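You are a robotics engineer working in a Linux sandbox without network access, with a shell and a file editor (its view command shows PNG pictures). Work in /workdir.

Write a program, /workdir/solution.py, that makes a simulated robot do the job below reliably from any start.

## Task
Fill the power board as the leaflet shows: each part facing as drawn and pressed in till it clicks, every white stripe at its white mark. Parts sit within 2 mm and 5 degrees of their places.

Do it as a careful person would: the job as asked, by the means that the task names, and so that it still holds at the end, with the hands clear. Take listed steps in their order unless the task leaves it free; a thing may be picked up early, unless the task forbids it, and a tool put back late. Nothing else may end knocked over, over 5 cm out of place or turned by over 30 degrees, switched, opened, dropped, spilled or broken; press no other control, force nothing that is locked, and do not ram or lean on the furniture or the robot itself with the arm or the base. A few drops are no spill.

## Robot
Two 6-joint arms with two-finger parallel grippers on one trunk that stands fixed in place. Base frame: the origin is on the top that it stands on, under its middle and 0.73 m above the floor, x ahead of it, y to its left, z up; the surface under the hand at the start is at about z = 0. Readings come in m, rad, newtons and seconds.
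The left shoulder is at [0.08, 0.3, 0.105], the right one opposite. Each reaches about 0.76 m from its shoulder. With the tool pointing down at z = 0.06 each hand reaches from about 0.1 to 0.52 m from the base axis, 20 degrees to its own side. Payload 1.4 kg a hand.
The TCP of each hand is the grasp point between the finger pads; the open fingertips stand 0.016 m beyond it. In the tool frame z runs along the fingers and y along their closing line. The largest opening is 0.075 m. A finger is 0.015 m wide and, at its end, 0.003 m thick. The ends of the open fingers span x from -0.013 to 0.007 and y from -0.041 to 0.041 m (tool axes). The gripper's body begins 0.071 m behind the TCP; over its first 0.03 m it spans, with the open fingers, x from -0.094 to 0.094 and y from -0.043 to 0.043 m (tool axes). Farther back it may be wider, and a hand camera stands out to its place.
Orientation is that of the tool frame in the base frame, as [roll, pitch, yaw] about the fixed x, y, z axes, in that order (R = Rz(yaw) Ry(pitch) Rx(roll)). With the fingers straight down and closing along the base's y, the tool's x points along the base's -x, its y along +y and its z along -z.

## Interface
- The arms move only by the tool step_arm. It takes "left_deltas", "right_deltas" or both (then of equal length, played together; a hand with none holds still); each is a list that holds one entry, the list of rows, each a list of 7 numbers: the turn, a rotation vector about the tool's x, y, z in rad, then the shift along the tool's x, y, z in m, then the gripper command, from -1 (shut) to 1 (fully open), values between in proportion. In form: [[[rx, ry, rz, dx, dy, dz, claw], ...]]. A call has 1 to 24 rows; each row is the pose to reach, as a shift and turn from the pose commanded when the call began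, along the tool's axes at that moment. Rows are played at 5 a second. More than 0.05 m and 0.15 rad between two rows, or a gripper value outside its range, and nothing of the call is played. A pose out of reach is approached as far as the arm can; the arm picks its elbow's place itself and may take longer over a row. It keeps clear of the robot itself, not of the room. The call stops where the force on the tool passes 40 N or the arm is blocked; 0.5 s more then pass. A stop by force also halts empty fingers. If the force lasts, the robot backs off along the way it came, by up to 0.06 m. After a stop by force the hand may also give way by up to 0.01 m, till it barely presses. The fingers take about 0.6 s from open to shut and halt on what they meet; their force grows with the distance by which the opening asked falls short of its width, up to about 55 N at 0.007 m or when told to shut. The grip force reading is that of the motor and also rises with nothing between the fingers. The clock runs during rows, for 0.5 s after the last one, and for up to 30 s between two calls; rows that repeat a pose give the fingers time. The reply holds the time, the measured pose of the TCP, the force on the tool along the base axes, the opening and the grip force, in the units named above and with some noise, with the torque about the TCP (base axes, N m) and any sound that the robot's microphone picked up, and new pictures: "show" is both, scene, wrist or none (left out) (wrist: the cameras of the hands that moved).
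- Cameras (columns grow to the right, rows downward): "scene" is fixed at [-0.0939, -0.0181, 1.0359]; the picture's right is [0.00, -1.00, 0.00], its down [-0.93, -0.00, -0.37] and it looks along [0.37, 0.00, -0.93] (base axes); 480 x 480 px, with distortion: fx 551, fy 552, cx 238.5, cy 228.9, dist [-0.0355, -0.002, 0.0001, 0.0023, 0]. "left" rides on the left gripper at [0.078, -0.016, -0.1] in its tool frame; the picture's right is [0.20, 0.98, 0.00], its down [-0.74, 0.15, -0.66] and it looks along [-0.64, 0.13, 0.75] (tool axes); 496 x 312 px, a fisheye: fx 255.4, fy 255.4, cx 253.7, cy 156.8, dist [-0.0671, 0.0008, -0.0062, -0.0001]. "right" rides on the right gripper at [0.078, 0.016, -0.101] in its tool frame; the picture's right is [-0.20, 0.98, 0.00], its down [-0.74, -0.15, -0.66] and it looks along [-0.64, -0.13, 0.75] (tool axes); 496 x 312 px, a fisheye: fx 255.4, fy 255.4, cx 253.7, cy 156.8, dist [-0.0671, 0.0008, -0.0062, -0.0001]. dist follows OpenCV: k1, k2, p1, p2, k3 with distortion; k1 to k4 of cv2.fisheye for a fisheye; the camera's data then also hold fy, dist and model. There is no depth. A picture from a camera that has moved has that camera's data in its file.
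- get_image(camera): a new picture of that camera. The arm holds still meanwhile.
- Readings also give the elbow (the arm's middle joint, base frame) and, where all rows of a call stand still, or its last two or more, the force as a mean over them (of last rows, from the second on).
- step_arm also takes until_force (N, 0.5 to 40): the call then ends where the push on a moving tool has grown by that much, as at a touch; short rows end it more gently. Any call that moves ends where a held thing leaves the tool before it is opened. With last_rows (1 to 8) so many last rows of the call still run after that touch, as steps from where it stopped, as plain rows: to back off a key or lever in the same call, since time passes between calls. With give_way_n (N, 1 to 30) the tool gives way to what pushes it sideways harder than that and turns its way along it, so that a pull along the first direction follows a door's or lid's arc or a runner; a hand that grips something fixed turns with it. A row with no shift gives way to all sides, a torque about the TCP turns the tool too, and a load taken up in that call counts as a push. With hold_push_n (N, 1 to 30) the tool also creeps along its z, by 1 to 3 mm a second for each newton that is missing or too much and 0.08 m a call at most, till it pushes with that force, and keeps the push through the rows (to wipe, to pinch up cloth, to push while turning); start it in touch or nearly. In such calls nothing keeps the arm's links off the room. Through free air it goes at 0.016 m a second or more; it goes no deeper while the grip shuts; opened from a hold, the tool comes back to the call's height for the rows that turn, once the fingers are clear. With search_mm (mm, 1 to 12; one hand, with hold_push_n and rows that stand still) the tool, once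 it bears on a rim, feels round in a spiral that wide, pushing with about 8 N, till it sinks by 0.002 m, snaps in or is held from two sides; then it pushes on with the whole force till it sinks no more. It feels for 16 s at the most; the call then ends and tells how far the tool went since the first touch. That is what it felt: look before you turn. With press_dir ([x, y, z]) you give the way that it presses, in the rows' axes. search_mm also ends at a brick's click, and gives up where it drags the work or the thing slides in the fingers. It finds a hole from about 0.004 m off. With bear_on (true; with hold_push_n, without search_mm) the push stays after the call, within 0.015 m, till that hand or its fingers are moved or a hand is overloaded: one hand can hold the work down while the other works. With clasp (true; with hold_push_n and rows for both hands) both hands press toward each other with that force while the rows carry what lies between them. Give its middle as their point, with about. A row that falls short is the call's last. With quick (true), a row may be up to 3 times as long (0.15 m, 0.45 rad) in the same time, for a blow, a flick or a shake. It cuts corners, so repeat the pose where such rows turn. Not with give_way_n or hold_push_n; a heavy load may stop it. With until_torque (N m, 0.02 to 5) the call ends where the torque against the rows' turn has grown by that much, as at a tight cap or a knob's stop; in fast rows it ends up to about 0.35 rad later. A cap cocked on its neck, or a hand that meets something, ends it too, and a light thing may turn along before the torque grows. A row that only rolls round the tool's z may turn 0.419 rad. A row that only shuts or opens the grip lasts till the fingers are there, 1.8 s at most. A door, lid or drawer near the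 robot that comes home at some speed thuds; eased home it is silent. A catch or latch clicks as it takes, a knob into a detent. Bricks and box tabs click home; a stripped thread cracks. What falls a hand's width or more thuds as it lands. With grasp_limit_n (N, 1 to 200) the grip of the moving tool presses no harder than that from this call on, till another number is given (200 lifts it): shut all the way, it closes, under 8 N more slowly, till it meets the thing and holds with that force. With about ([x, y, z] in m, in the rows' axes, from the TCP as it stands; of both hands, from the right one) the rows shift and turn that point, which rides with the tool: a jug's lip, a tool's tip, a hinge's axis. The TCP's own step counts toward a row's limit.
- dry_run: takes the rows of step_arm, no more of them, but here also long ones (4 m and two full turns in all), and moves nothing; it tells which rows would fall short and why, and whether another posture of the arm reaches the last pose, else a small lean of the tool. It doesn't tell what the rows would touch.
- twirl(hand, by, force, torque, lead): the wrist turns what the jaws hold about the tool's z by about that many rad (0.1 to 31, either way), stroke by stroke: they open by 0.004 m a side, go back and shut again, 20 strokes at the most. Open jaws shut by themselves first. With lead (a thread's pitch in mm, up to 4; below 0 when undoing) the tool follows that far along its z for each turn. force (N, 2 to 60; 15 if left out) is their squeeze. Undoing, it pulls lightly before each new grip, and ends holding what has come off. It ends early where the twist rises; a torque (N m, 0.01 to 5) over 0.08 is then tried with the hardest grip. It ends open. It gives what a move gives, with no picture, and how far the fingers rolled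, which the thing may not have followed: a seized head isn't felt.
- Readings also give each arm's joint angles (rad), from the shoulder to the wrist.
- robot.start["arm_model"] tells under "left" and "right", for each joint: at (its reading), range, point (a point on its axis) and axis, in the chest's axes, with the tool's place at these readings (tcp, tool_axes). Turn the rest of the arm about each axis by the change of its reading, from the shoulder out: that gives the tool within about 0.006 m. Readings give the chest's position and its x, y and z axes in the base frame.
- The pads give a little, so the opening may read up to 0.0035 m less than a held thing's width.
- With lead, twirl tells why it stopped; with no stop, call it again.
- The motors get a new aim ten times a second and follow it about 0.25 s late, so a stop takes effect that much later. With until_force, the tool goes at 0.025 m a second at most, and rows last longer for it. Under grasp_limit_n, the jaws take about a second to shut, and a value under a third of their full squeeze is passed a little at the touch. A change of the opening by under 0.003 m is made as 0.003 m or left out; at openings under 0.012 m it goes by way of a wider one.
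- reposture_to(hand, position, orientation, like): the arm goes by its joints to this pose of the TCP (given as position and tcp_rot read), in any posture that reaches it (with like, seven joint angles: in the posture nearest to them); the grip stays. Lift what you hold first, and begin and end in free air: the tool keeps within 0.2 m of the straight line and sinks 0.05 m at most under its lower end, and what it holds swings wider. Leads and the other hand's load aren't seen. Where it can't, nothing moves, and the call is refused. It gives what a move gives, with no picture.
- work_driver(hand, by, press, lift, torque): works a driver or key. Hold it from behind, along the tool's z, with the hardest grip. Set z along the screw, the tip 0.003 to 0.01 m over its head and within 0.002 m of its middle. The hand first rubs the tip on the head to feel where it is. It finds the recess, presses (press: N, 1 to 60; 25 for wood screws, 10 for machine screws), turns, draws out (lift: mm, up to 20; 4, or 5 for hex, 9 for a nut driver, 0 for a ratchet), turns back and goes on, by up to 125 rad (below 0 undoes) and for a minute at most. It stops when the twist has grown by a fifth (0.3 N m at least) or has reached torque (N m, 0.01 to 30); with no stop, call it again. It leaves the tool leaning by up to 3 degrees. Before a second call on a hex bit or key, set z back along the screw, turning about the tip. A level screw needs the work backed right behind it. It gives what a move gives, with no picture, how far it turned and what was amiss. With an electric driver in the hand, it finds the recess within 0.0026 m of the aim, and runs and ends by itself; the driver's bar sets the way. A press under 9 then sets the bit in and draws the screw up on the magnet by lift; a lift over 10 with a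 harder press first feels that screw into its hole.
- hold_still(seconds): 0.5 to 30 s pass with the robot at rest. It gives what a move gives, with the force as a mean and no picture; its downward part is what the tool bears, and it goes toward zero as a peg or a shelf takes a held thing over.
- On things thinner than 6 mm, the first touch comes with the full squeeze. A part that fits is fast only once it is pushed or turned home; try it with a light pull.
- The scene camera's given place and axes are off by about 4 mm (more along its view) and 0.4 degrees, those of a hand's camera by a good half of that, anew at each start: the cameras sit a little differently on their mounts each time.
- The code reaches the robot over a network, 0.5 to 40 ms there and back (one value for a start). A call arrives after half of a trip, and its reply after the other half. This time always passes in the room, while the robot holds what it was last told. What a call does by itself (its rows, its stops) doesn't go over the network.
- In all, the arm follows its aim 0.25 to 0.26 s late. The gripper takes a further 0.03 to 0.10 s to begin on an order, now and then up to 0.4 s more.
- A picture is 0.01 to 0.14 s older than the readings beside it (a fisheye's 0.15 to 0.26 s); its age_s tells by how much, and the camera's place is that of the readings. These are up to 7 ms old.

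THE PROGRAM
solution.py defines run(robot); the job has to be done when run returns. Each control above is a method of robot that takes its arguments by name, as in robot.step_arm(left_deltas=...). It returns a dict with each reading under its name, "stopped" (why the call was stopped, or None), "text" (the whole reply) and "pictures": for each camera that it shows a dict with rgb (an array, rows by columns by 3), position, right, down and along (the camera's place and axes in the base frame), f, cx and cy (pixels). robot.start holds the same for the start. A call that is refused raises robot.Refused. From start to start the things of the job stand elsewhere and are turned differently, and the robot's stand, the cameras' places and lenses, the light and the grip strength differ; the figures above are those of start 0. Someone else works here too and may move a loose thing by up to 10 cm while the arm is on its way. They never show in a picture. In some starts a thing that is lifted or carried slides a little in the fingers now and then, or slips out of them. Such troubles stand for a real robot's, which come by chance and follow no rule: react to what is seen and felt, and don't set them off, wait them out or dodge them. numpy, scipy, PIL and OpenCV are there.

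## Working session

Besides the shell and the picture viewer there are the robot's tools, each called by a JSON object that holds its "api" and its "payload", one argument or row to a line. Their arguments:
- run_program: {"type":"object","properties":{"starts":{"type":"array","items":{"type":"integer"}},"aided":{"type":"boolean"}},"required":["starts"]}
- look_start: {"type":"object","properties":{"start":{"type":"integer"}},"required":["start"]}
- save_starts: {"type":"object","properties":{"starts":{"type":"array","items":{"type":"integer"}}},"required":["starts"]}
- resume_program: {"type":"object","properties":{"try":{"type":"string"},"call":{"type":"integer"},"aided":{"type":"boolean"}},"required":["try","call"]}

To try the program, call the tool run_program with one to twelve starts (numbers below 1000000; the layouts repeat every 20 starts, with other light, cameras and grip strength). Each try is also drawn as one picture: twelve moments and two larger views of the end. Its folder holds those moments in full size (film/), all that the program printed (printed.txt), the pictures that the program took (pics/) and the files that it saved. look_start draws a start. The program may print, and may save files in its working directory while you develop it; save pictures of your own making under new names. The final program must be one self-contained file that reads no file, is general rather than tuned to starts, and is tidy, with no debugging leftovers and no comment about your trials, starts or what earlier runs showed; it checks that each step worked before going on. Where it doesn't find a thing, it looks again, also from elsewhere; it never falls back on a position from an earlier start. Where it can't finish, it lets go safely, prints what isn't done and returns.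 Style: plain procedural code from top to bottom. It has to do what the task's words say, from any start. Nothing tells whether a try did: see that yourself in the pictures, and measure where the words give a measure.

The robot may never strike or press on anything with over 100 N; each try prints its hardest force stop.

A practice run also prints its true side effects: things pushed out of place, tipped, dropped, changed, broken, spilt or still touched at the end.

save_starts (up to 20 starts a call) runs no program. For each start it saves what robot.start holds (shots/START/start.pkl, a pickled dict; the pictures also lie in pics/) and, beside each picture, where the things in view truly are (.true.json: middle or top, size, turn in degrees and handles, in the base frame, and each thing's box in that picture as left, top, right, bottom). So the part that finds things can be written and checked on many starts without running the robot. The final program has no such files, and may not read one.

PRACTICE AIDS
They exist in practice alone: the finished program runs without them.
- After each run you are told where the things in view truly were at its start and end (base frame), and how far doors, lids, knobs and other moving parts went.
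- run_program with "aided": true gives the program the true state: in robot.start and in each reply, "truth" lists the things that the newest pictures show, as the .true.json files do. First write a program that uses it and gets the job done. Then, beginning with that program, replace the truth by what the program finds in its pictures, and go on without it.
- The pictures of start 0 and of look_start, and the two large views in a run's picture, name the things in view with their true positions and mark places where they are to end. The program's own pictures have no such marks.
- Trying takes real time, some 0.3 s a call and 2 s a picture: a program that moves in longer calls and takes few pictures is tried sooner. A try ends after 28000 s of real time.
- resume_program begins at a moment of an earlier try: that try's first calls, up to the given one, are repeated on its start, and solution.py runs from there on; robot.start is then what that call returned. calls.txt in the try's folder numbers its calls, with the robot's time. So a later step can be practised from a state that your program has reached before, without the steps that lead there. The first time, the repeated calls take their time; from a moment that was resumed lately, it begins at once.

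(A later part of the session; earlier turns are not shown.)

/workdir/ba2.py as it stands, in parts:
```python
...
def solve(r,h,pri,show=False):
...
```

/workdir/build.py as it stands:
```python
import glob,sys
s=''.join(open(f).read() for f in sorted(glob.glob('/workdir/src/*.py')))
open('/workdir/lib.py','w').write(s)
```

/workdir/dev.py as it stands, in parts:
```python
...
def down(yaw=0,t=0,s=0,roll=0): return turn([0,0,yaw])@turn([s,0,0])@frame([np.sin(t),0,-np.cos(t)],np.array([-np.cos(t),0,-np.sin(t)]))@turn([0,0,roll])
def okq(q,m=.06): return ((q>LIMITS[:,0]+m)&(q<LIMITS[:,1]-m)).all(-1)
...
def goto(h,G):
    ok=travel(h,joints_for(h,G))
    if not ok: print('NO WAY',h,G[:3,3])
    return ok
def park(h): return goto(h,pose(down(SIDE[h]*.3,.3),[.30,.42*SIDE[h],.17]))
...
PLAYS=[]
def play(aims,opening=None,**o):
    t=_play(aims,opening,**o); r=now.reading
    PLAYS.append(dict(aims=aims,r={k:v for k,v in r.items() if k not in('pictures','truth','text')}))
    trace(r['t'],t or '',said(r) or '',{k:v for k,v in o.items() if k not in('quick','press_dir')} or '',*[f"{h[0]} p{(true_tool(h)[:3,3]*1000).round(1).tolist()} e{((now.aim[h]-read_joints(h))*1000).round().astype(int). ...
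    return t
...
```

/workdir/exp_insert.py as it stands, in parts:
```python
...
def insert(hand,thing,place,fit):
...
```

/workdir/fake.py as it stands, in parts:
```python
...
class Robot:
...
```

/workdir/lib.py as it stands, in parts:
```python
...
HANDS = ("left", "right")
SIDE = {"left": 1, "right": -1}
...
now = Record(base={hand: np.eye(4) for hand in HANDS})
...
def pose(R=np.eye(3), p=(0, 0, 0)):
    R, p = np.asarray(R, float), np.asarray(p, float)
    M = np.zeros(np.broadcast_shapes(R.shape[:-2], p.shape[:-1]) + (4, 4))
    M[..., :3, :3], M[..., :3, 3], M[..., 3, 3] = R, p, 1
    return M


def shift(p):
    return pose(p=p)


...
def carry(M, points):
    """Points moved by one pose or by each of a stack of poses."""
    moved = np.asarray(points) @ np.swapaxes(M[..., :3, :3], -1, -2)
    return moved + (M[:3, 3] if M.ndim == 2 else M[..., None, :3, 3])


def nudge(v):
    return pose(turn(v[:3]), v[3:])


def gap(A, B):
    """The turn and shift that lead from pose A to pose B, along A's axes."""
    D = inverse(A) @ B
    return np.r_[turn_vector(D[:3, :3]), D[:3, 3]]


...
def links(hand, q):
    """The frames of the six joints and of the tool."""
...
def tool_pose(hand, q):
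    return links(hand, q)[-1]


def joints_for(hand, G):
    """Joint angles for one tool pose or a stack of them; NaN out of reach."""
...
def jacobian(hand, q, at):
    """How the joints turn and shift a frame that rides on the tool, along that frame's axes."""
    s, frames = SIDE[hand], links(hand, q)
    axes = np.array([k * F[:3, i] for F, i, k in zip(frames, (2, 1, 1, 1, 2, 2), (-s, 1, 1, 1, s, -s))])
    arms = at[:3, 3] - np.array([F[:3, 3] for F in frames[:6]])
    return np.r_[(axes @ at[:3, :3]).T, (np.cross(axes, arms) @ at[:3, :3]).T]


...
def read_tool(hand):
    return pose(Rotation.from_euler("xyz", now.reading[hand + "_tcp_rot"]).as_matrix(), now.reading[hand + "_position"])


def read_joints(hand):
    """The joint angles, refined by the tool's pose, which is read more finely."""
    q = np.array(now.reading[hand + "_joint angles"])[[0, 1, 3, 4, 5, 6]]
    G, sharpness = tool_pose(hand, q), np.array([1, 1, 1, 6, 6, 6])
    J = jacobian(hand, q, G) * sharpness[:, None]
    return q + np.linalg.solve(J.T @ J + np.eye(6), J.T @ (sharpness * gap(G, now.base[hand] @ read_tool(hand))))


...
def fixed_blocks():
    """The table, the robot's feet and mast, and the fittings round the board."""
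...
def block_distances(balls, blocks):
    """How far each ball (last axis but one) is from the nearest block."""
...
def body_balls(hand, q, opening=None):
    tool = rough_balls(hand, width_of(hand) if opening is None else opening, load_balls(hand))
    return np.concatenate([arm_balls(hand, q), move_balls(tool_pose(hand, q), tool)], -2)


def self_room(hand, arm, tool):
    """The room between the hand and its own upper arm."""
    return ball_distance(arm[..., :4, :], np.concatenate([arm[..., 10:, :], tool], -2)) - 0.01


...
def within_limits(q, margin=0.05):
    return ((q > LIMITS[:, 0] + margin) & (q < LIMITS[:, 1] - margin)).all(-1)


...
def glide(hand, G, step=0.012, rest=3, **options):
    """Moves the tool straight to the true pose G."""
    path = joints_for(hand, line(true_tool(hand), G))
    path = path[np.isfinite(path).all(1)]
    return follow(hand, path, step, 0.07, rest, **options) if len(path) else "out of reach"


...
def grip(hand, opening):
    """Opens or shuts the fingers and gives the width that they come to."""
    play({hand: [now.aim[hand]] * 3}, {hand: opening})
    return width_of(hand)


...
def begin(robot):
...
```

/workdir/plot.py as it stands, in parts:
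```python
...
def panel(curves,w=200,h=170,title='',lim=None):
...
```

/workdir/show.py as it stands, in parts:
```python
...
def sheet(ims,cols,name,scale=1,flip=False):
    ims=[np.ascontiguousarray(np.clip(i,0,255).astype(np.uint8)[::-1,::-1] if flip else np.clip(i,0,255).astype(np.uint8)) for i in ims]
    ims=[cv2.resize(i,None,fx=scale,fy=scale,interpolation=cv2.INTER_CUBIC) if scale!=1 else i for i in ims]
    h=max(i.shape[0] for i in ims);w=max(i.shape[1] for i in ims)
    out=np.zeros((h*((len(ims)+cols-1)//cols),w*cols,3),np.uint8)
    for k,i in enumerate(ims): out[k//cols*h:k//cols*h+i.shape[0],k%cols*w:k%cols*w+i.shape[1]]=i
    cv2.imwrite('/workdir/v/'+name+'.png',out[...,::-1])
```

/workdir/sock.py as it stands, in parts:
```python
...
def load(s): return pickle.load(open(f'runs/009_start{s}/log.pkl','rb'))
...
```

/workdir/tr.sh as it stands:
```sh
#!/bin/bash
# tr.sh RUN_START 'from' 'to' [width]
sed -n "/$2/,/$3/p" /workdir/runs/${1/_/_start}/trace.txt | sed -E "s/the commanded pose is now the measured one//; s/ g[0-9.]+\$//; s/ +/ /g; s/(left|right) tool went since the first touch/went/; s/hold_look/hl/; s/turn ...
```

```bash
cd /workdir; python - <<'E'
from lib import *
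import pickle
np.set_printoptions(precision=2,suppress=True,linewidth=200)
S=[]
for s in (5,8,19,0):
    d=pickle.load(open(f'runs/012_start{s}/plays.pkl','rb'))
    for p in d['plays']:
        for h in p['aims']:
            if p['r']['stopped'] or (h=='left' and s in(0,19)): continue
            now.reading=r=p['r']; q=read_joints(h); G=tool_pose(h,q); J=jacobian(h,q,pose(p=G[:3,3])); e=p['aims'][h][-1]-q
            if abs(e).max()<.055: S.append((J,e,np.array(r[h+'_ft_force']),np.array(r[h+'_torque'])))
def fit(name,op,tgt):
    A=np.concatenate([op(J)*e for J,e,f,t in S]); b=np.concatenate([tgt(f,t) for J,e,f,t in S])
    k=np.linalg.lstsq(A,b,rcond=None)[0]; print(name,k,'res',np.std(b-A@k).round(3),'of',np.std(b).round(3))
fit('pinv Jv',lambda J:-np.linalg.pinv(J[3:].T),lambda f,t:f)
for w in (1,.3,.1):
  for lam in (0,.01,.03,.05,.1):
    W=np.array([w]*3+[1]*3)
    op=lambda J:-(np.linalg.solve((W[:,None]*J)@(W[:,None]*J).T+lam**2*np.eye(6),W[:,None]*J)*W[:,None])
    fit(f'F w{w} l{lam}',lambda J:op(J)[3:],lambda f,t:f)
fit('T',lambda J:-np.linalg.pinv(J.T)[:3],lambda f,t:t)
E
./tr.sh 012_19 'PLAN rect' END | grep -n "reach\|stop\|e\[.*[0-9][0-9][0-9][],].*f\[" | head; grep -n "reach" runs/012_start19/trace.txt | cut -c1-300 | head -5
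```

```text
pinv Jv [ 37.69  21.02  84.55 -13.35  17.4   10.1 ] res 1.92 of 2.603
F w1 l0 [ 20.9   27.3   22.98 -10.53  -2.29   4.81] res 1.393 of 2.603
F w1 l0.01 [ 20.99  27.87  23.87 -10.29  -2.3    4.73] res 1.37 of 2.603
F w1 l0.03 [21.66 30.93 28.02 -9.71 -2.35  4.54] res 1.31 of 2.603
F w1 l0.05 [22.84 34.89 32.94 -9.38 -2.33  4.61] res 1.306 of 2.603
F w1 l0.1 [27.33 44.6  48.27 -9.06 -2.09  5.65] res 1.431 of 2.603
F w0.3 l0 [ 20.9   27.3   22.98 -10.53  -2.29   4.81] res 1.393 of 2.603
F w0.3 l0.01 [ 20.97  28.17  24.23 -10.18  -2.27   4.72] res 1.362 of 2.603
F w0.3 l0.03 [21.52 32.4  29.53 -9.62 -2.07  4.72] res 1.303 of 2.603
F w0.3 l0.05 [22.39 37.29 35.69 -9.44 -1.53  5.29] res 1.329 of 2.603
F w0.3 l0.1 [ 25.81  45.3   55.53 -10.83   2.4    7.8 ] res 1.523 of 2.603
F w0.1 l0 [ 20.9   27.3   22.98 -10.53  -2.29   4.81] res 1.393 of 2.603
F w0.1 l0.01 [20.86 30.19 26.59 -9.77 -2.    4.75] res 1.321 of 2.603
F w0.1 l0.03 [20.16 38.62 38.04 -9.6   1.23  6.7 ] res 1.377 of 2.603
F w0.1 l0.05 [ 20.98  40.1   50.98 -10.87  11.28   9.73] res 1.553 of 2.603
F w0.1 l0.1 [ 34.32  34.35  79.03 -16.23  21.94  15.57] res 1.778 of 2.603
T [-1.13  0.23  0.12  1.58  3.36  2.99] res 0.036 of 0.052
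58:199.2 ['the went: [-0.0006, 0.0002, 0.0]'] {'hold_push_n': 22, 'search_mm': 4} l p[401.5,24.2,71.0] e[17,22,-107,109,24,20] f[-5.9,2.1,7.5] w49.0
```

```bash
cd /workdir; python - <<'E'
from lib import *
import pickle
from scipy.optimize import least_squares
np.set_printoptions(precision=2,suppress=True,linewidth=200)
S=[]
for s in (5,8,19,0):
    d=pickle.load(open(f'runs/012_start{s}/plays.pkl','rb'))
    for p in d['plays']:
        for h in p['aims']:
            if p['r']['stopped'] or (h=='left' and s in(0,19)): continue
            now.reading=r=p['r']; q=read_joints(h); G=tool_pose(h,q); J=jacobian(h,q,pose(p=G[:3,3])); e=p['aims'][h][-1]-q
            if abs(e).max()<.055: S.append((J,e,np.array(r[h+'_ft_force']),np.array(r[h+'_torque']),links(h,q)))
J=np.array([s[0] for s in S]);e=np.array([s[1] for s in S]);f=np.array([s[2] for s in S]);t=np.array([s[3] for s in S])
def model(x):
    kp=x[:6]; w=np.exp(np.r_[0,0,0,x[6:9]]); lam=np.exp(np.r_[[x[9]]*3,[x[10]]*3])
    A=np.swapaxes(J,1,2)*w[:,None]; b=-kp*e*w
    return np.linalg.solve(np.swapaxes(A,1,2)@A+np.diag(lam**2),(np.swapaxes(A,1,2)@b[...,None]))[...,0]
for x0 in ([80,80,80,10,10,10,0,0,0,0,-4],[80,80,80,10,10,10,-3,-3,-3,1,-4],[80,80,80,10,10,10,1,1,1,2,-3]):
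    r=least_squares(lambda x:np.r_[(model(x)[:,3:]-f).ravel(),20*(model(x)[:,:3]-t).ravel()],x0); m=model(r.x)
    print(r.x,np.std(m[:,3:]-f,0),np.std(m[:,:3]-t,0)*20)
A=(-np.linalg.inv(np.swapaxes(J[:,3:,:3],1,2))*e[:,None,:3]).reshape(-1,3); k=np.linalg.lstsq(A,f.ravel(),rcond=None)[0]; print(k,np.std(f.ravel()-A@k))
# generic: J^T f per joint against all strains
tau=-(np.swapaxes(J[:,3:],1,2)@f[...,None])[...,0]
for j in range(6):
    A=np.c_[e,np.ones(len(e))]; k=np.linalg.lstsq(A,tau[:,j],rcond=None)[0]; print(j,k,np.std(tau[:,j]-A@k).round(2),np.std(tau[:,j]).round(2))
E
```

```text
Traceback (most recent call last):
  File "<stdin>", line 19, in <module>
  File "<stdin>", line 19, in <lambda>
  File "<stdin>", line 17, in model
numpy.linalg.LinAlgError: Singular matrix
```

```bash
cd /workdir; cat > solution.py <<'E'
import sys; sys.path.insert(0,'/workdir')
from dev import *
def run(robot):
    begin(robot); now.first_errors[:2]=[.35,0]
    for h in HANDS: park(h)
    n=int(os.getcwd().split('start')[-1]); rng=np.random.default_rng(n)
    if n==0:
        out=[]
        for h,p,R in (('left',[.25,.27,0],down(0,.0,0,1.)),('left',[.2,.2,0],down(-.6,.1,.1,-1.)),('right',[.3,-.31,0],down(0,.1,0,0)),('right',[.5,-.26,0],down(0,.25,0,1.))):
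            grip(h,0); goto(h,pose(R,np.array(p)+[0,0,.07])); G=pose(R,np.array(p)+[0,0,.005]); glide(h,G,free=False); a0=now.aim[h].copy()
            for k in range(22):
                q=read_joints(h); J=jacobian(h,q,pose(p=carry(tool_pose(h,q),[0,0,.016])))
                F=np.r_[rng.normal(size=2)*.15,-1]*min(4+3*k,rng.uniform(10,24))
                aim=q+J[3:].T@F/[80,80,80,20,20,20]+rng.normal(size=6)*.01
                play({h:[(aim+now.aim[h])/2,aim,aim,aim,aim]}); out.append((h,aim,dict(PLAYS[-1]['r'])))
                if now.reading['stopped']: break
            glide(h,pose(R,np.array(p)+[0,0,.08]),free=False); park(h)
        pickle.dump(out,open('press.pkl','wb')); return
    h='left' if n==1 else 'right'; s=SIDE[h]; G0=tool_pose(h,now.aim[h]); out=[]
    while len(out)<330:
        p=np.array([rng.uniform(.03,.33),s*rng.uniform(-.25,.55),rng.uniform(0.01,.16)]); hd=np.arctan2(p[1]-.3*s,p[0]-.06)
        G=pose(down(hd,rng.uniform(-.6,.7),rng.uniform(-.6,.6),rng.uniform(-2,2)),p); q=joints_for(h,G)
        if not okq(q): continue
        Gs=[G0@nudge(gap(G0,shift(.08*Z)@G)*.5),shift(.04*Z)@G,G]
        for _ in range(400):
            N=Gs[-1]@nudge(np.r_[rng.normal(size=3)*.12,rng.normal(size=3)*.018])
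            if okq(joints_for(h,N)) and N[2,3]>0 and len(Gs)<24: Gs.append(N)
        try: r=robot.dry_run(**{h+'_deltas':[[gap(G0,g).tolist()+[rng.choice([0.,0.])] for g in Gs]]})
        except robot.Refused as e: out.append((h,np.array(Gs),'REFUSED '+str(e))); continue
        out.append((h,np.array(Gs),r['text']))
    pickle.dump(out,open('dry.pkl','wb')); print(list(r))
E
python build.py
```

```text
(no output)
```

{"api": "run_program", "payload": {
  "starts": [0,1,2],
  "aided": true
}}

```text
start 0: the program ran to its end; ended at 179 s after 112 calls; force stops 0; side effects: none; picture: runs/013_start0/film.png
truly, at the start (base frame, m): striped capacitor middle [0.519, 0.27, 0.018], turned 100.0 degrees; striped capacitor middle [0.243, 0.341, 0.018], turned -178.0 degrees; striped capacitor middle [0.388, 0.305, 0.018], turned 48.0 degrees; board relay middle [0.465, 0.085, 0.008], turned -165.0 degrees; board relay middle [0.235, 0.142, 0.008], turned -107.0 degrees; ring choke middle [0.47, -0.06, 0.008], turned -154.0 degrees; finned rectifier middle [0.359, -0.29, 0.016], turned 151.0 degrees; board transformer middle [0.496, -0.326, 0.022], turned 3.0 degrees; terminal block middle [0.163, -0.032, 0.008], turned 64.0 degrees; cartridge fuse middle [0.206, -0.041, 0.005], turned 95.0 degrees; cartridge fuse middle [0.135, -0.192, 0.005], turned 118.0 degrees; control card middle [0.166, -0.116, 0.006], turned -45.0 degrees; gas nozzle middle [0.36, 0.4, 0.039], turned -90.0 degrees; pink parts pad middle [0.363, 0.187, 0.006], turned -94.0 degrees; grey parts pad middle [0.35, -0.205, 0.011], turned -90.0 degrees; fan housing middle [0.36, -0.405, 0.021], turned -90.0 degrees
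truly, at the end (base frame, m): striped capacitor middle [0.519, 0.27, 0.018], turned 100.0 degrees; striped capacitor middle [0.243, 0.341, 0.018], turned -178.0 degrees; striped capacitor middle [0.388, 0.305, 0.018], turned 48.0 degrees; board relay middle [0.465, 0.085, 0.008], turned -165.0 degrees; board relay middle [0.235, 0.142, 0.008], turned -107.0 degrees; ring choke middle [0.47, -0.06, 0.008], turned -154.0 degrees; finned rectifier middle [0.359, -0.29, 0.016], turned 151.0 degrees; board transformer middle [0.493, -0.34, 0.022], turned 19.0 degrees; terminal block middle [0.163, -0.032, 0.008], turned 64.0 degrees; cartridge fuse middle [0.206, -0.041, 0.005], turned 95.0 degrees; cartridge fuse middle [0.135, -0.192, 0.005], turned 118.0 degrees; control card middle [0.166, -0.116, 0.006], turned -45.0 degrees; gas nozzle middle [0.36, 0.4, 0.039], turned -90.0 degrees; copper contact tip middle [0.26, 0.455, 0.021], turned -90.0 degrees; push rivet middle [0.24, -0.417, 0.014], turned -90.0 degrees; fan housing middle [0.36, -0.405, 0.021], turned -90.0 degrees

start 1: the program ran to its end; ended at 26 s after 334 calls; force stops 0; side effects: none; picture: runs/013_start1/film.png
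truly, at the start (base frame, m): striped capacitor middle [0.246, 0.125, 0.018], turned -151.0 degrees; striped capacitor middle [0.405, 0.138, 0.018], turned -82.0 degrees; striped capacitor middle [0.5, -0.094, 0.018], turned -42.0 degrees; board relay middle [0.242, -0.255, 0.008], turned 117.0 degrees; board relay middle [0.113, -0.045, 0.008], turned -50.0 degrees; ring choke middle [0.173, -0.254, 0.008], turned -97.0 degrees; finned rectifier middle [0.499, -0.508, 0.013], turned -16.0 degrees; board transformer middle [0.323, -0.488, 0.019], turned -5.0 degrees; terminal block middle [0.195, -0.341, 0.008], turned 57.0 degrees; cartridge fuse middle [0.476, -0.147, 0.005], turned 34.0 degrees; cartridge fuse middle [0.224, -0.148, 0.005], turned 156.0 degrees; control card middle [0.463, -0.294, 0.006], turned 154.0 degrees; gas nozzle middle [0.36, 0.2, 0.039], turned -90.0 degrees; grey parts pad middle [0.35, -0.405, 0.011], turned -90.0 degrees; copper contact tip middle [0.26, 0.255, 0.021], turned -90.0 degrees; contact tip rack middle [0.26, 0.255, 0.006], turned -90.0 degrees
truly, at the end (base frame, m): striped capacitor middle [0.246, 0.125, 0.018], turned -151.0 degrees; striped capacitor middle [0.405, 0.138, 0.018], turned -82.0 degrees; striped capacitor middle [0.5, -0.094, 0.018], turned -42.0 degrees; board relay middle [0.242, -0.255, 0.008], turned 117.0 degrees; board relay middle [0.113, -0.045, 0.008], turned -50.0 degrees; ring choke middle [0.173, -0.254, 0.008], turned -97.0 degrees; finned rectifier middle [0.499, -0.508, 0.013], turned -16.0 degrees; board transformer middle [0.323, -0.488, 0.019], turned -5.0 degrees; terminal block middle [0.195, -0.341, 0.008], turned 57.0 degrees; cartridge fuse middle [0.476, -0.147, 0.005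], turned 34.0 degrees; cartridge fuse middle [0.224, -0.148, 0.005], turned 156.0 degrees; control card middle [0.463, -0.294, 0.006], turned 154.0 degrees; gas diffuser middle [0.26, 0.4, 0.011], turned -90.0 degrees; grey parts pad middle [0.35, -0.405, 0.011], turned -90.0 degrees; push rivet middle [0.24, -0.572, 0.014], turned -90.0 degrees; copper contact tip middle [0.26, 0.255, 0.021], turned -90.0 degrees
['stopped', 'text', 'left hand would fall short', 'truth', 'pictures']

start 2: the program ran to its end; ended at 37 s after 334 calls; force stops 0; side effects: none; picture: runs/013_start2/film.png
truly, at the start (base frame, m): striped capacitor middle [0.058, 0.123, 0.018], turned 173.0 degrees; striped capacitor middle [0.319, 0.362, 0.018], turned -11.0 degrees; striped capacitor middle [0.233, 0.357, 0.017], turned 2.0 degrees; board relay middle [0.431, 0.145, 0.008], turned -176.0 degrees; board relay middle [0.147, 0.145, 0.008], turned -21.0 degrees; ring choke middle [0.113, 0.065, 0.008], turned -111.0 degrees; finned rectifier middle [0.079, -0.076, 0.013], turned 133.0 degrees; board transformer middle [0.238, -0.256, 0.016], turned 175.0 degrees; terminal block middle [0.461, -0.238, 0.008], turned -3.0 degrees; cartridge fuse middle [0.218, -0.187, 0.017], turned -102.0 degrees; cartridge fuse middle [0.222, 0.181, 0.005], turned -12.0 degrees; control card middle [0.196, 0.048, 0.011], turned -138.0 degrees; fan housing middle [0.31, -0.355, 0.021], turned -90.0 degrees; pink parts pad middle [0.3, 0.255, 0.006], turned -90.0 degrees; gas nozzle middle [0.31, 0.45, 0.039], turned -90.0 degrees; grey parts pad middle [0.312, -0.139, 0.011], turned -94.0 degrees
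truly, at the end (base frame, m): striped capacitor middle [0.058, 0.123, 0.018], turned 173.0 degrees; striped capacitor middle [0.319, 0.362, 0.018], turned -11.0 degrees; striped capacitor middle [0.233, 0.357, 0.017], turned 2.0 degrees; board relay middle [0.431, 0.145, 0.008], turned -176.0 degrees; board relay middle [0.147, 0.145, 0.008], turned -21.0 degrees; ring choke middle [0.113, 0.065, 0.008], turned -111.0 degrees; finned rectifier middle [0.079, -0.076, 0.013], turned 133.0 degrees; board transformer middle [0.238, -0.256, 0.016], turned 175.0 degrees; terminal block middle [0.461, -0.238, 0.008], turned -3.0 degrees; cartridge fuse middle [0.218, -0.187, 0.017], turned -102.0 degrees; cartridge fuse middle [0.222, 0.181, 0.005], turned -12.0 degrees; control card middle [0.196, 0.048, 0.011], turned -138.0 degrees; gas nozzle middle [0.31, 0.45, 0.039], turned -90.0 degrees; fan housing middle [0.31, -0.355, 0.021], turned -90.0 degrees; push rivet middle [0.19, -0.412, 0.014], turned -90.0 degrees; push rivet middle [0.19, -0.457, 0.014], turned -90.0 degrees
['stopped', 'text', 'every row is in reach', 'truth', 'pictures']
```

```bash
cd /workdir; python - <<'E'
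from lib import *
import pickle,re,collections
np.set_printoptions(precision=2,suppress=True,linewidth=200)
D=pickle.load(open('runs/013_start1/dry.pkl','rb'))
for t in sorted({d[2] for d in D},key=len)[::70]: print(t[:520],'\n--')
print(collections.Counter(re.sub(r'[-\d.]+','#',x) for d in D for x in re.findall(r'row \d+: ([^;]*);',d[2])))
P=pickle.load(open('runs/013_start0/press.pkl','rb'))
for h,aim,r in P[::6]:
    now.reading=r; q=read_joints(h); print(h[0],r['stopped'],((aim-q)*1000).round(),r[h+'_ft_force'],r[h+'_torque'],r[h+'_position'])
E
```

```text
every row is in reach 
--
left hand would fall short: row 2, 7, 8, 9, 10, 11 (row 2: joint 4 at its end (1 is at the shoulder); short by 0.072 m and 0.419 rad; another posture of the arm reaches the last pose) 
--
left hand would fall short: row 2, 3, 4, 5, 6, 7, 8, 9, 10, 11, 12, 13, 14, 15, 16, 17, 18, 19, 20, 21, 22, 23, 24 (row 2: the arm would meet the robot's body; short by 0.177 m and 0.716 rad; another posture of the arm reaches the last pose) 
--
Counter({"the arm would meet the robot's body": 114, 'joint # at its end (# is at the shoulder)': 56, "the arm can't take that pose from this posture": 5, 'the arm would meet the other arm': 3})
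l None [ 3.  5. 15. -3.  4. -5.] [1.5, -0.4, 5.1] [-0.08, -0.02, 0.05] [0.2469, 0.27, 0.0168]
l None [  4.  29.  48.   3. -35.  18.] [3.9, -1.2, 15.5] [-0.09, 0.0, -0.01] [0.2457, 0.2683, 0.0159]
l None [  3.  37.  54. -10. -19.   8.] [1.9, -1.0, 16.4] [-0.1, 0.03, -0.01] [0.2461, 0.2683, 0.0152]
l None [ -7.  51.  92.  45. -38.  -2.] [6.3, -4.4, 22.3] [-0.04, -0.03, 0.06] [0.2422, 0.2691, 0.014]
l None [ -5.  11.  16.  16.  12. -19.] [-0.9, 0.5, 4.9] [-0.01, 0.01, 0.07] [0.1952, 0.2005, 0.0188]
l None [ 14.  39.  50. -32. -36.   5.] [2.2, 5.2, 18.9] [-0.04, 0.14, 0.03] [0.1948, 0.1975, 0.0181]
l None [ 19.  37.  70. -10. -29.   6.] [3.4, 3.7, 22.7] [0.02, 0.18, 0.04] [0.1922, 0.1981, 0.0159]
l None [-2. 43. 63. 10. 22. -5.] [2.2, 0.3, 20.0] [-0.08, 0.13, -0.01] [0.1928, 0.1986, 0.0165]
r None [ 17.  42.  41.  18. -50.  20.] [1.0, -3.9, 13.8] [0.0, -0.02, 0.01] [0.2956, -0.3062, 0.0154]
r None [ -8.  59.  69. -27.   5.  -2.] [2.7, 0.2, 22.7] [0.05, 0.1, 0.01] [0.2948, -0.3086, 0.0145]
r None [ -5.  41.  46. -22.  19. -16.] [2.5, 0.8, 17.1] [0.07, 0.13, -0.07] [0.2959, -0.3091, 0.0151]
r None [ 6. 22.  7. -7. -2. -2.] [-4.2, -1.6, 2.9] [0.01, -0.01, 0.03] [0.4952, -0.2561, 0.0151]
r None [  5.  96.  68.  80.  55. -11.] [1.4, -1.7, 17.9] [0.02, 0.02, 0.06] [0.4923, -0.258, 0.0115]
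r None [ 9. 70. 54. 55. 23. -8.] [1.8, -2.2, 14.5] [-0.11, -0.07, -0.01] [0.4933, -0.2579, 0.0126]
r None [ 29.  63.  42. -23.  29.   1.] [-4.9, -4.2, 12.9] [-0.07, -0.08, -0.08] [0.4947, -0.2578, 0.0126]
```

```bash
cd /workdir; python - <<'E'
from lib import *
import pickle,plot,show
np.set_printoptions(precision=2,suppress=True,linewidth=200)
P=pickle.load(open('runs/013_start0/press.pkl','rb')); E=[];T=[]
for h,aim,r in P:
    now.reading=r; q=read_joints(h); J=jacobian(h,q,pose(p=tool_pose(h,q)[:3,3])); E.append(aim-q); T.append(-J.T@np.r_[r[h+'_torque'],r[h+'_ft_force']])
E=np.array(E);T=np.array(T); ims=[]
for j in range(6):
    k=np.polyfit(T[:,j],E[:,j],1); k2=np.polyfit(E[:,j],T[:,j],1); print(j+1,'kp',round(1/k[0],1),round(k2[0],1),'res mrad',(np.std(E[:,j]-np.polyval(k,T[:,j]))*1000).round(1))
    ims.append(plot.panel([np.c_[T[i:i+22,j],E[i:i+22,j]][np.argsort(T[i:i+22,j])] for i in range(0,88,22)],300,250,f'j{j+1} T{T[:,j].min():.1f},{T[:,j].max():.1f} e{E[:,j].min():.3f},{E[:,j].max():.3f}'))
show.sheet(ims,3,'a')
E
```

```text
1 kp 81.7 59.7 res mrad 4.3
2 kp 84.6 77.3 res mrad 7.6
3 kp 90.2 73.1 res mrad 8.9
4 kp 22.4 12.0 res mrad 27.3
5 kp 12.7 11.3 res mrad 10.7
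6 kp 13.4 8.2 res mrad 6.8
```

View /workdir/v/a.png

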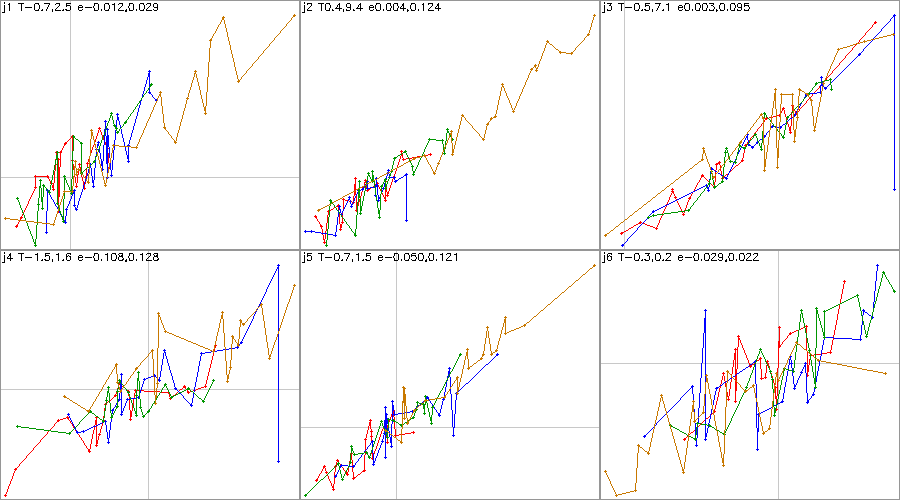

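```bash
cd /workdir; cat > dry.py <<'E'
from lib import *
import pickle,re,fake
np.set_printoptions(precision=2,suppress=True,linewidth=200)
begin(fake.Robot(0)); now.base={h:np.eye(4) for h in HANDS}
def data():
    for f in ('013_start1','013_start2'):
        pos=[];neg=[]
        for h,Gs,t in pickle.load(open(f'runs/{f}/dry.pkl','rb')):
            if t.startswith('REF'): continue
            m=re.search(r'short: row ([\d, ]+)\(row (\d+): ([^;]*);',t); bad=[int(x)-1 for x in m[1].split(',')] if m else []
            pos+=[G for i,G in enumerate(Gs) if i not in bad and i>0]
            if m and 'body' in m[3] and bad[0]>=2: neg.append(Gs[bad[0]])
        yield h,np.array(pos),np.array(neg)
def parts(h,G):
    q=joints_for(h,G); b=body_balls(h,q,.0375); B=fixed_blocks()
    return np.stack([block_distances(b[:,2:],B[1:2]).min(1),block_distances(b[:,2:],B[2:3]).min(1),block_distances(b[:,2:],B[3:7:2]).min(1),block_distances(b[:,2:],B[4:7:2]).min(1),self_room(h,b[:,:12],b[:,12:])],-1)*1000,q
if __name__=='__main__':
  for h,pos,neg in data():
    pos=pos[within_limits(joints_for(h,pos),0)]
    P,_=parts(h,pos); N,q=parts(h,neg); print(h,len(pos),len(neg),'pos pct',np.percentile(P,[0,.3,1,3],axis=0).round().T.tolist())
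    for n,G,qq in sorted(zip(N.round().tolist(),neg,q),key=lambda a:-min(a[0]))[:22]: print('  ',n,(G[:3,3]*1000).round(),qq)
E
python dry.py
```

```text
left 5700 87 pos pct [[8.0, 24.0, 38.0, 50.0], [-60.0, -33.0, -18.0, 5.0], [-13.0, 16.0, 27.0, 40.0], [-17.0, -1.0, 7.0, 18.0], [-15.0, -2.0, 7.0, 24.0]]
   [50.0, 50.0, 32.0, 50.0, 63.0] [110. 489.  30.] [-1.8  -0.6   2.74  0.68  1.27  1.44]
   [32.0, 32.0, 50.0, 50.0, 157.0] [177. -30.  21.] [ 1.44  0.01  2.43  0.09  1.77 -1.19]
   [50.0, 50.0, 30.0, 50.0, 63.0] [ 37. 467.  38.] [-1.77 -0.68  2.63  0.97  1.25 -1.81]
   [50.0, 50.0, 26.0, 46.0, 57.0] [ 30. 470.  26.] [-1.43 -0.72  2.73  0.79  2.14  1.36]
   [50.0, 50.0, 24.0, 30.0, 58.0] [114. 175.  54.] [ 0.68 -0.27  2.41  1.35  0.95 -1.85]
   [50.0, 50.0, 35.0, 50.0, 22.0] [129. 444.  74.] [-2.09 -0.04  2.52  1.13  0.72  0.24]
   [50.0, 50.0, 50.0, 22.0, 59.0] [ 78. 448. 106.] [-1.98 -1.14  2.59  1.12  1.36  1.26]
   [50.0, 50.0, 50.0, 20.0, 34.0] [ 52. 417. 108.] [-1.3  -0.82  2.39  1.29  1.61 -0.81]
   [50.0, 50.0, 20.0, 50.0, 79.0] [ 68. 455.  28.] [-1.72 -0.35  2.49  1.1   1.13 -1.76]
   [50.0, 50.0, 19.0, 23.0, 60.0] [110. 175.  43.] [ 0.81 -0.55  2.55  1.08  1.04 -1.15]
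   [50.0, 50.0, 17.0, 31.0, 185.0] [ 120. -187.   45.] [1.3  0.76 1.14 0.99 1.36 0.97]
   [50.0, 50.0, 16.0, 50.0, 74.0] [110. 452.  19.] [-1.34 -0.48  2.59  0.9   1.24 -1.36]
   [50.0, 50.0, 15.0, 28.0, 56.0] [143. 152.  15.] [ 0.93 -0.7   2.74  0.78  1.19 -1.48]
   [50.0, 50.0, 14.0, 22.0, 80.0] [113. 499.   5.] [-1.34 -0.52  2.74  0.4   1.43 -0.37]
   [33.0, 14.0, 50.0, 50.0, 152.0] [129. -24.  24.] [ 1.52 -0.08  2.48  0.03  1.88 -0.02]
   [50.0, 50.0, 28.0, 50.0, 14.0] [ 56. 434.  64.] [-1.22  0.07  2.2   1.32  1.79 -0.3 ]
   [50.0, 50.0, 40.0, 13.0, 58.0] [193. 230.  32.] [ 0.81 -0.61  2.63  1.04  1.6  -1.73]
   [50.0, 50.0, 12.0, 19.0, 42.0] [108. 424.  48.] [-1.41 -0.54  2.51  1.26  1.65  1.96]
   [50.0, 50.0, 43.0, 19.0, 10.0] [  7. 455.  35.] [-1.36  0.01  2.36  1.02  2.14  0.14]
   [50.0, 19.0, 9.0, 35.0, 187.0] [  69. -160.   32.] [ 1.51  0.63  1.35  0.95  1.21 -1.2 ]
   [50.0, 46.0, 27.0, 9.0, 218.0] [  73. -216.   79.] [1.41 0.41 1.78 0.19 1.41 1.36]
   [50.0, 50.0, 9.0, 48.0, 54.0] [132. 187.  30.] [ 0.81 -0.04  2.33  1.18  1.2  -1.02]
right 5271 74 pos pct [[0.0, 19.0, 31.0, 50.0], [-57.0, -41.0, -19.0, 5.0], [-4.0, 13.0, 25.0, 40.0], [-24.0, 0.0, 7.0, 17.0], [-17.0, -6.0, 6.0, 22.0]]
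   [50.0, 50.0, 46.0, 50.0, 84.0] [ 107. -543.   83.] [-1.9  -0.46  2.6   0.39  0.67 -0.31]
   [50.0, 50.0, 41.0, 50.0, 164.0] [ 79. 143.  66.] [1.29 0.77 1.12 1.32 1.16 1.32]
   [50.0, 50.0, 32.0, 36.0, 62.0] [  58. -160.   69.] [ 1.47 -0.8   2.54  1.13  1.73  1.34]
   [50.0, 50.0, 30.0, 50.0, 32.0] [  82. -430.   58.] [-1.43  0.12  2.15  1.33  1.63  0.32]
   [50.0, 50.0, 30.0, 37.0, 64.0] [  58. -470.   15.] [-1.41 -0.67  2.74  0.68  1.94  0.86]
   [50.0, 50.0, 28.0, 50.0, 76.0] [ 111. -436.   57.] [-1.47 -0.07  2.25  1.24  1.52  0.73]
   [50.0, 50.0, 27.0, 50.0, 216.0] [125. 186.  59.] [ 1.34  0.3   2.19 -0.49  1.24 -0.22]
   [50.0, 39.0, 30.0, 26.0, 45.0] [  92. -475.   43.] [-1.65 -1.    2.81  0.8   1.57  1.56]
   [50.0, 50.0, 22.0, 25.0, 50.0] [ 150. -136.   19.] [ 1.16 -0.8   2.81  0.72  1.92  1.81]
   [50.0, 50.0, 47.0, 20.0, 56.0] [  35. -500.   28.] [-1.84 -0.53  2.64  0.55  1.42  0.07]
   [50.0, 50.0, 50.0, 20.0, 47.0] [ 195. -344.   27.] [-0.05 -0.88  2.75  0.91  2.02  1.11]
   [50.0, 50.0, 19.0, 35.0, 56.0] [  26. -437.   55.] [-1.2  -0.7   2.62  1.05  1.85 -0.99]
   [50.0, 50.0, 34.0, 18.0, 41.0] [  94. -134.   56.] [ 1.   -1.07  2.78  0.92  0.95 -1.64]
   [29.0, 37.0, 18.0, 50.0, 205.0] [  2. 149.   7.] [1.44 0.59 1.75 0.61 1.06 1.9 ]
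   [50.0, 50.0, 12.0, 43.0, 64.0] [ 109. -437.   40.] [-0.58  0.1   2.35  1.2   1.91 -0.85]
   [50.0, 50.0, 11.0, 50.0, 90.0] [  68. -446.    8.] [-2.07  0.25  2.33  1.09  1.28  0.77]
   [50.0, 50.0, 50.0, 11.0, 54.0] [ 269. -339.  117.] [ 0.1  -0.87  2.56  0.65  1.97  0.13]
   [20.0, 35.0, 49.0, 10.0, 46.0] [ 56. -80.  39.] [ 1.8  -1.06  2.99  0.35  1.59 -1.37]
   [10.0, 11.0, 50.0, 50.0, 125.0] [ 82. -21.  17.] [ 1.52 -0.23  2.54  0.28  1.8   0.75]
   [50.0, 50.0, 50.0, 10.0, 20.0] [ 121. -366.   98.] [-1.31 -0.23  2.28  1.46  1.39  0.29]
   [50.0, 50.0, 36.0, 12.0, 8.0] [ 135. -429.   49.] [-0.66 -0.34  2.44  1.02  1.81 -0.41]
   [50.0, 50.0, 8.0, 50.0, 48.0] [  61. -430.   43.] [-1.03  0.04  2.34  1.23  1.79 -0.76]
```

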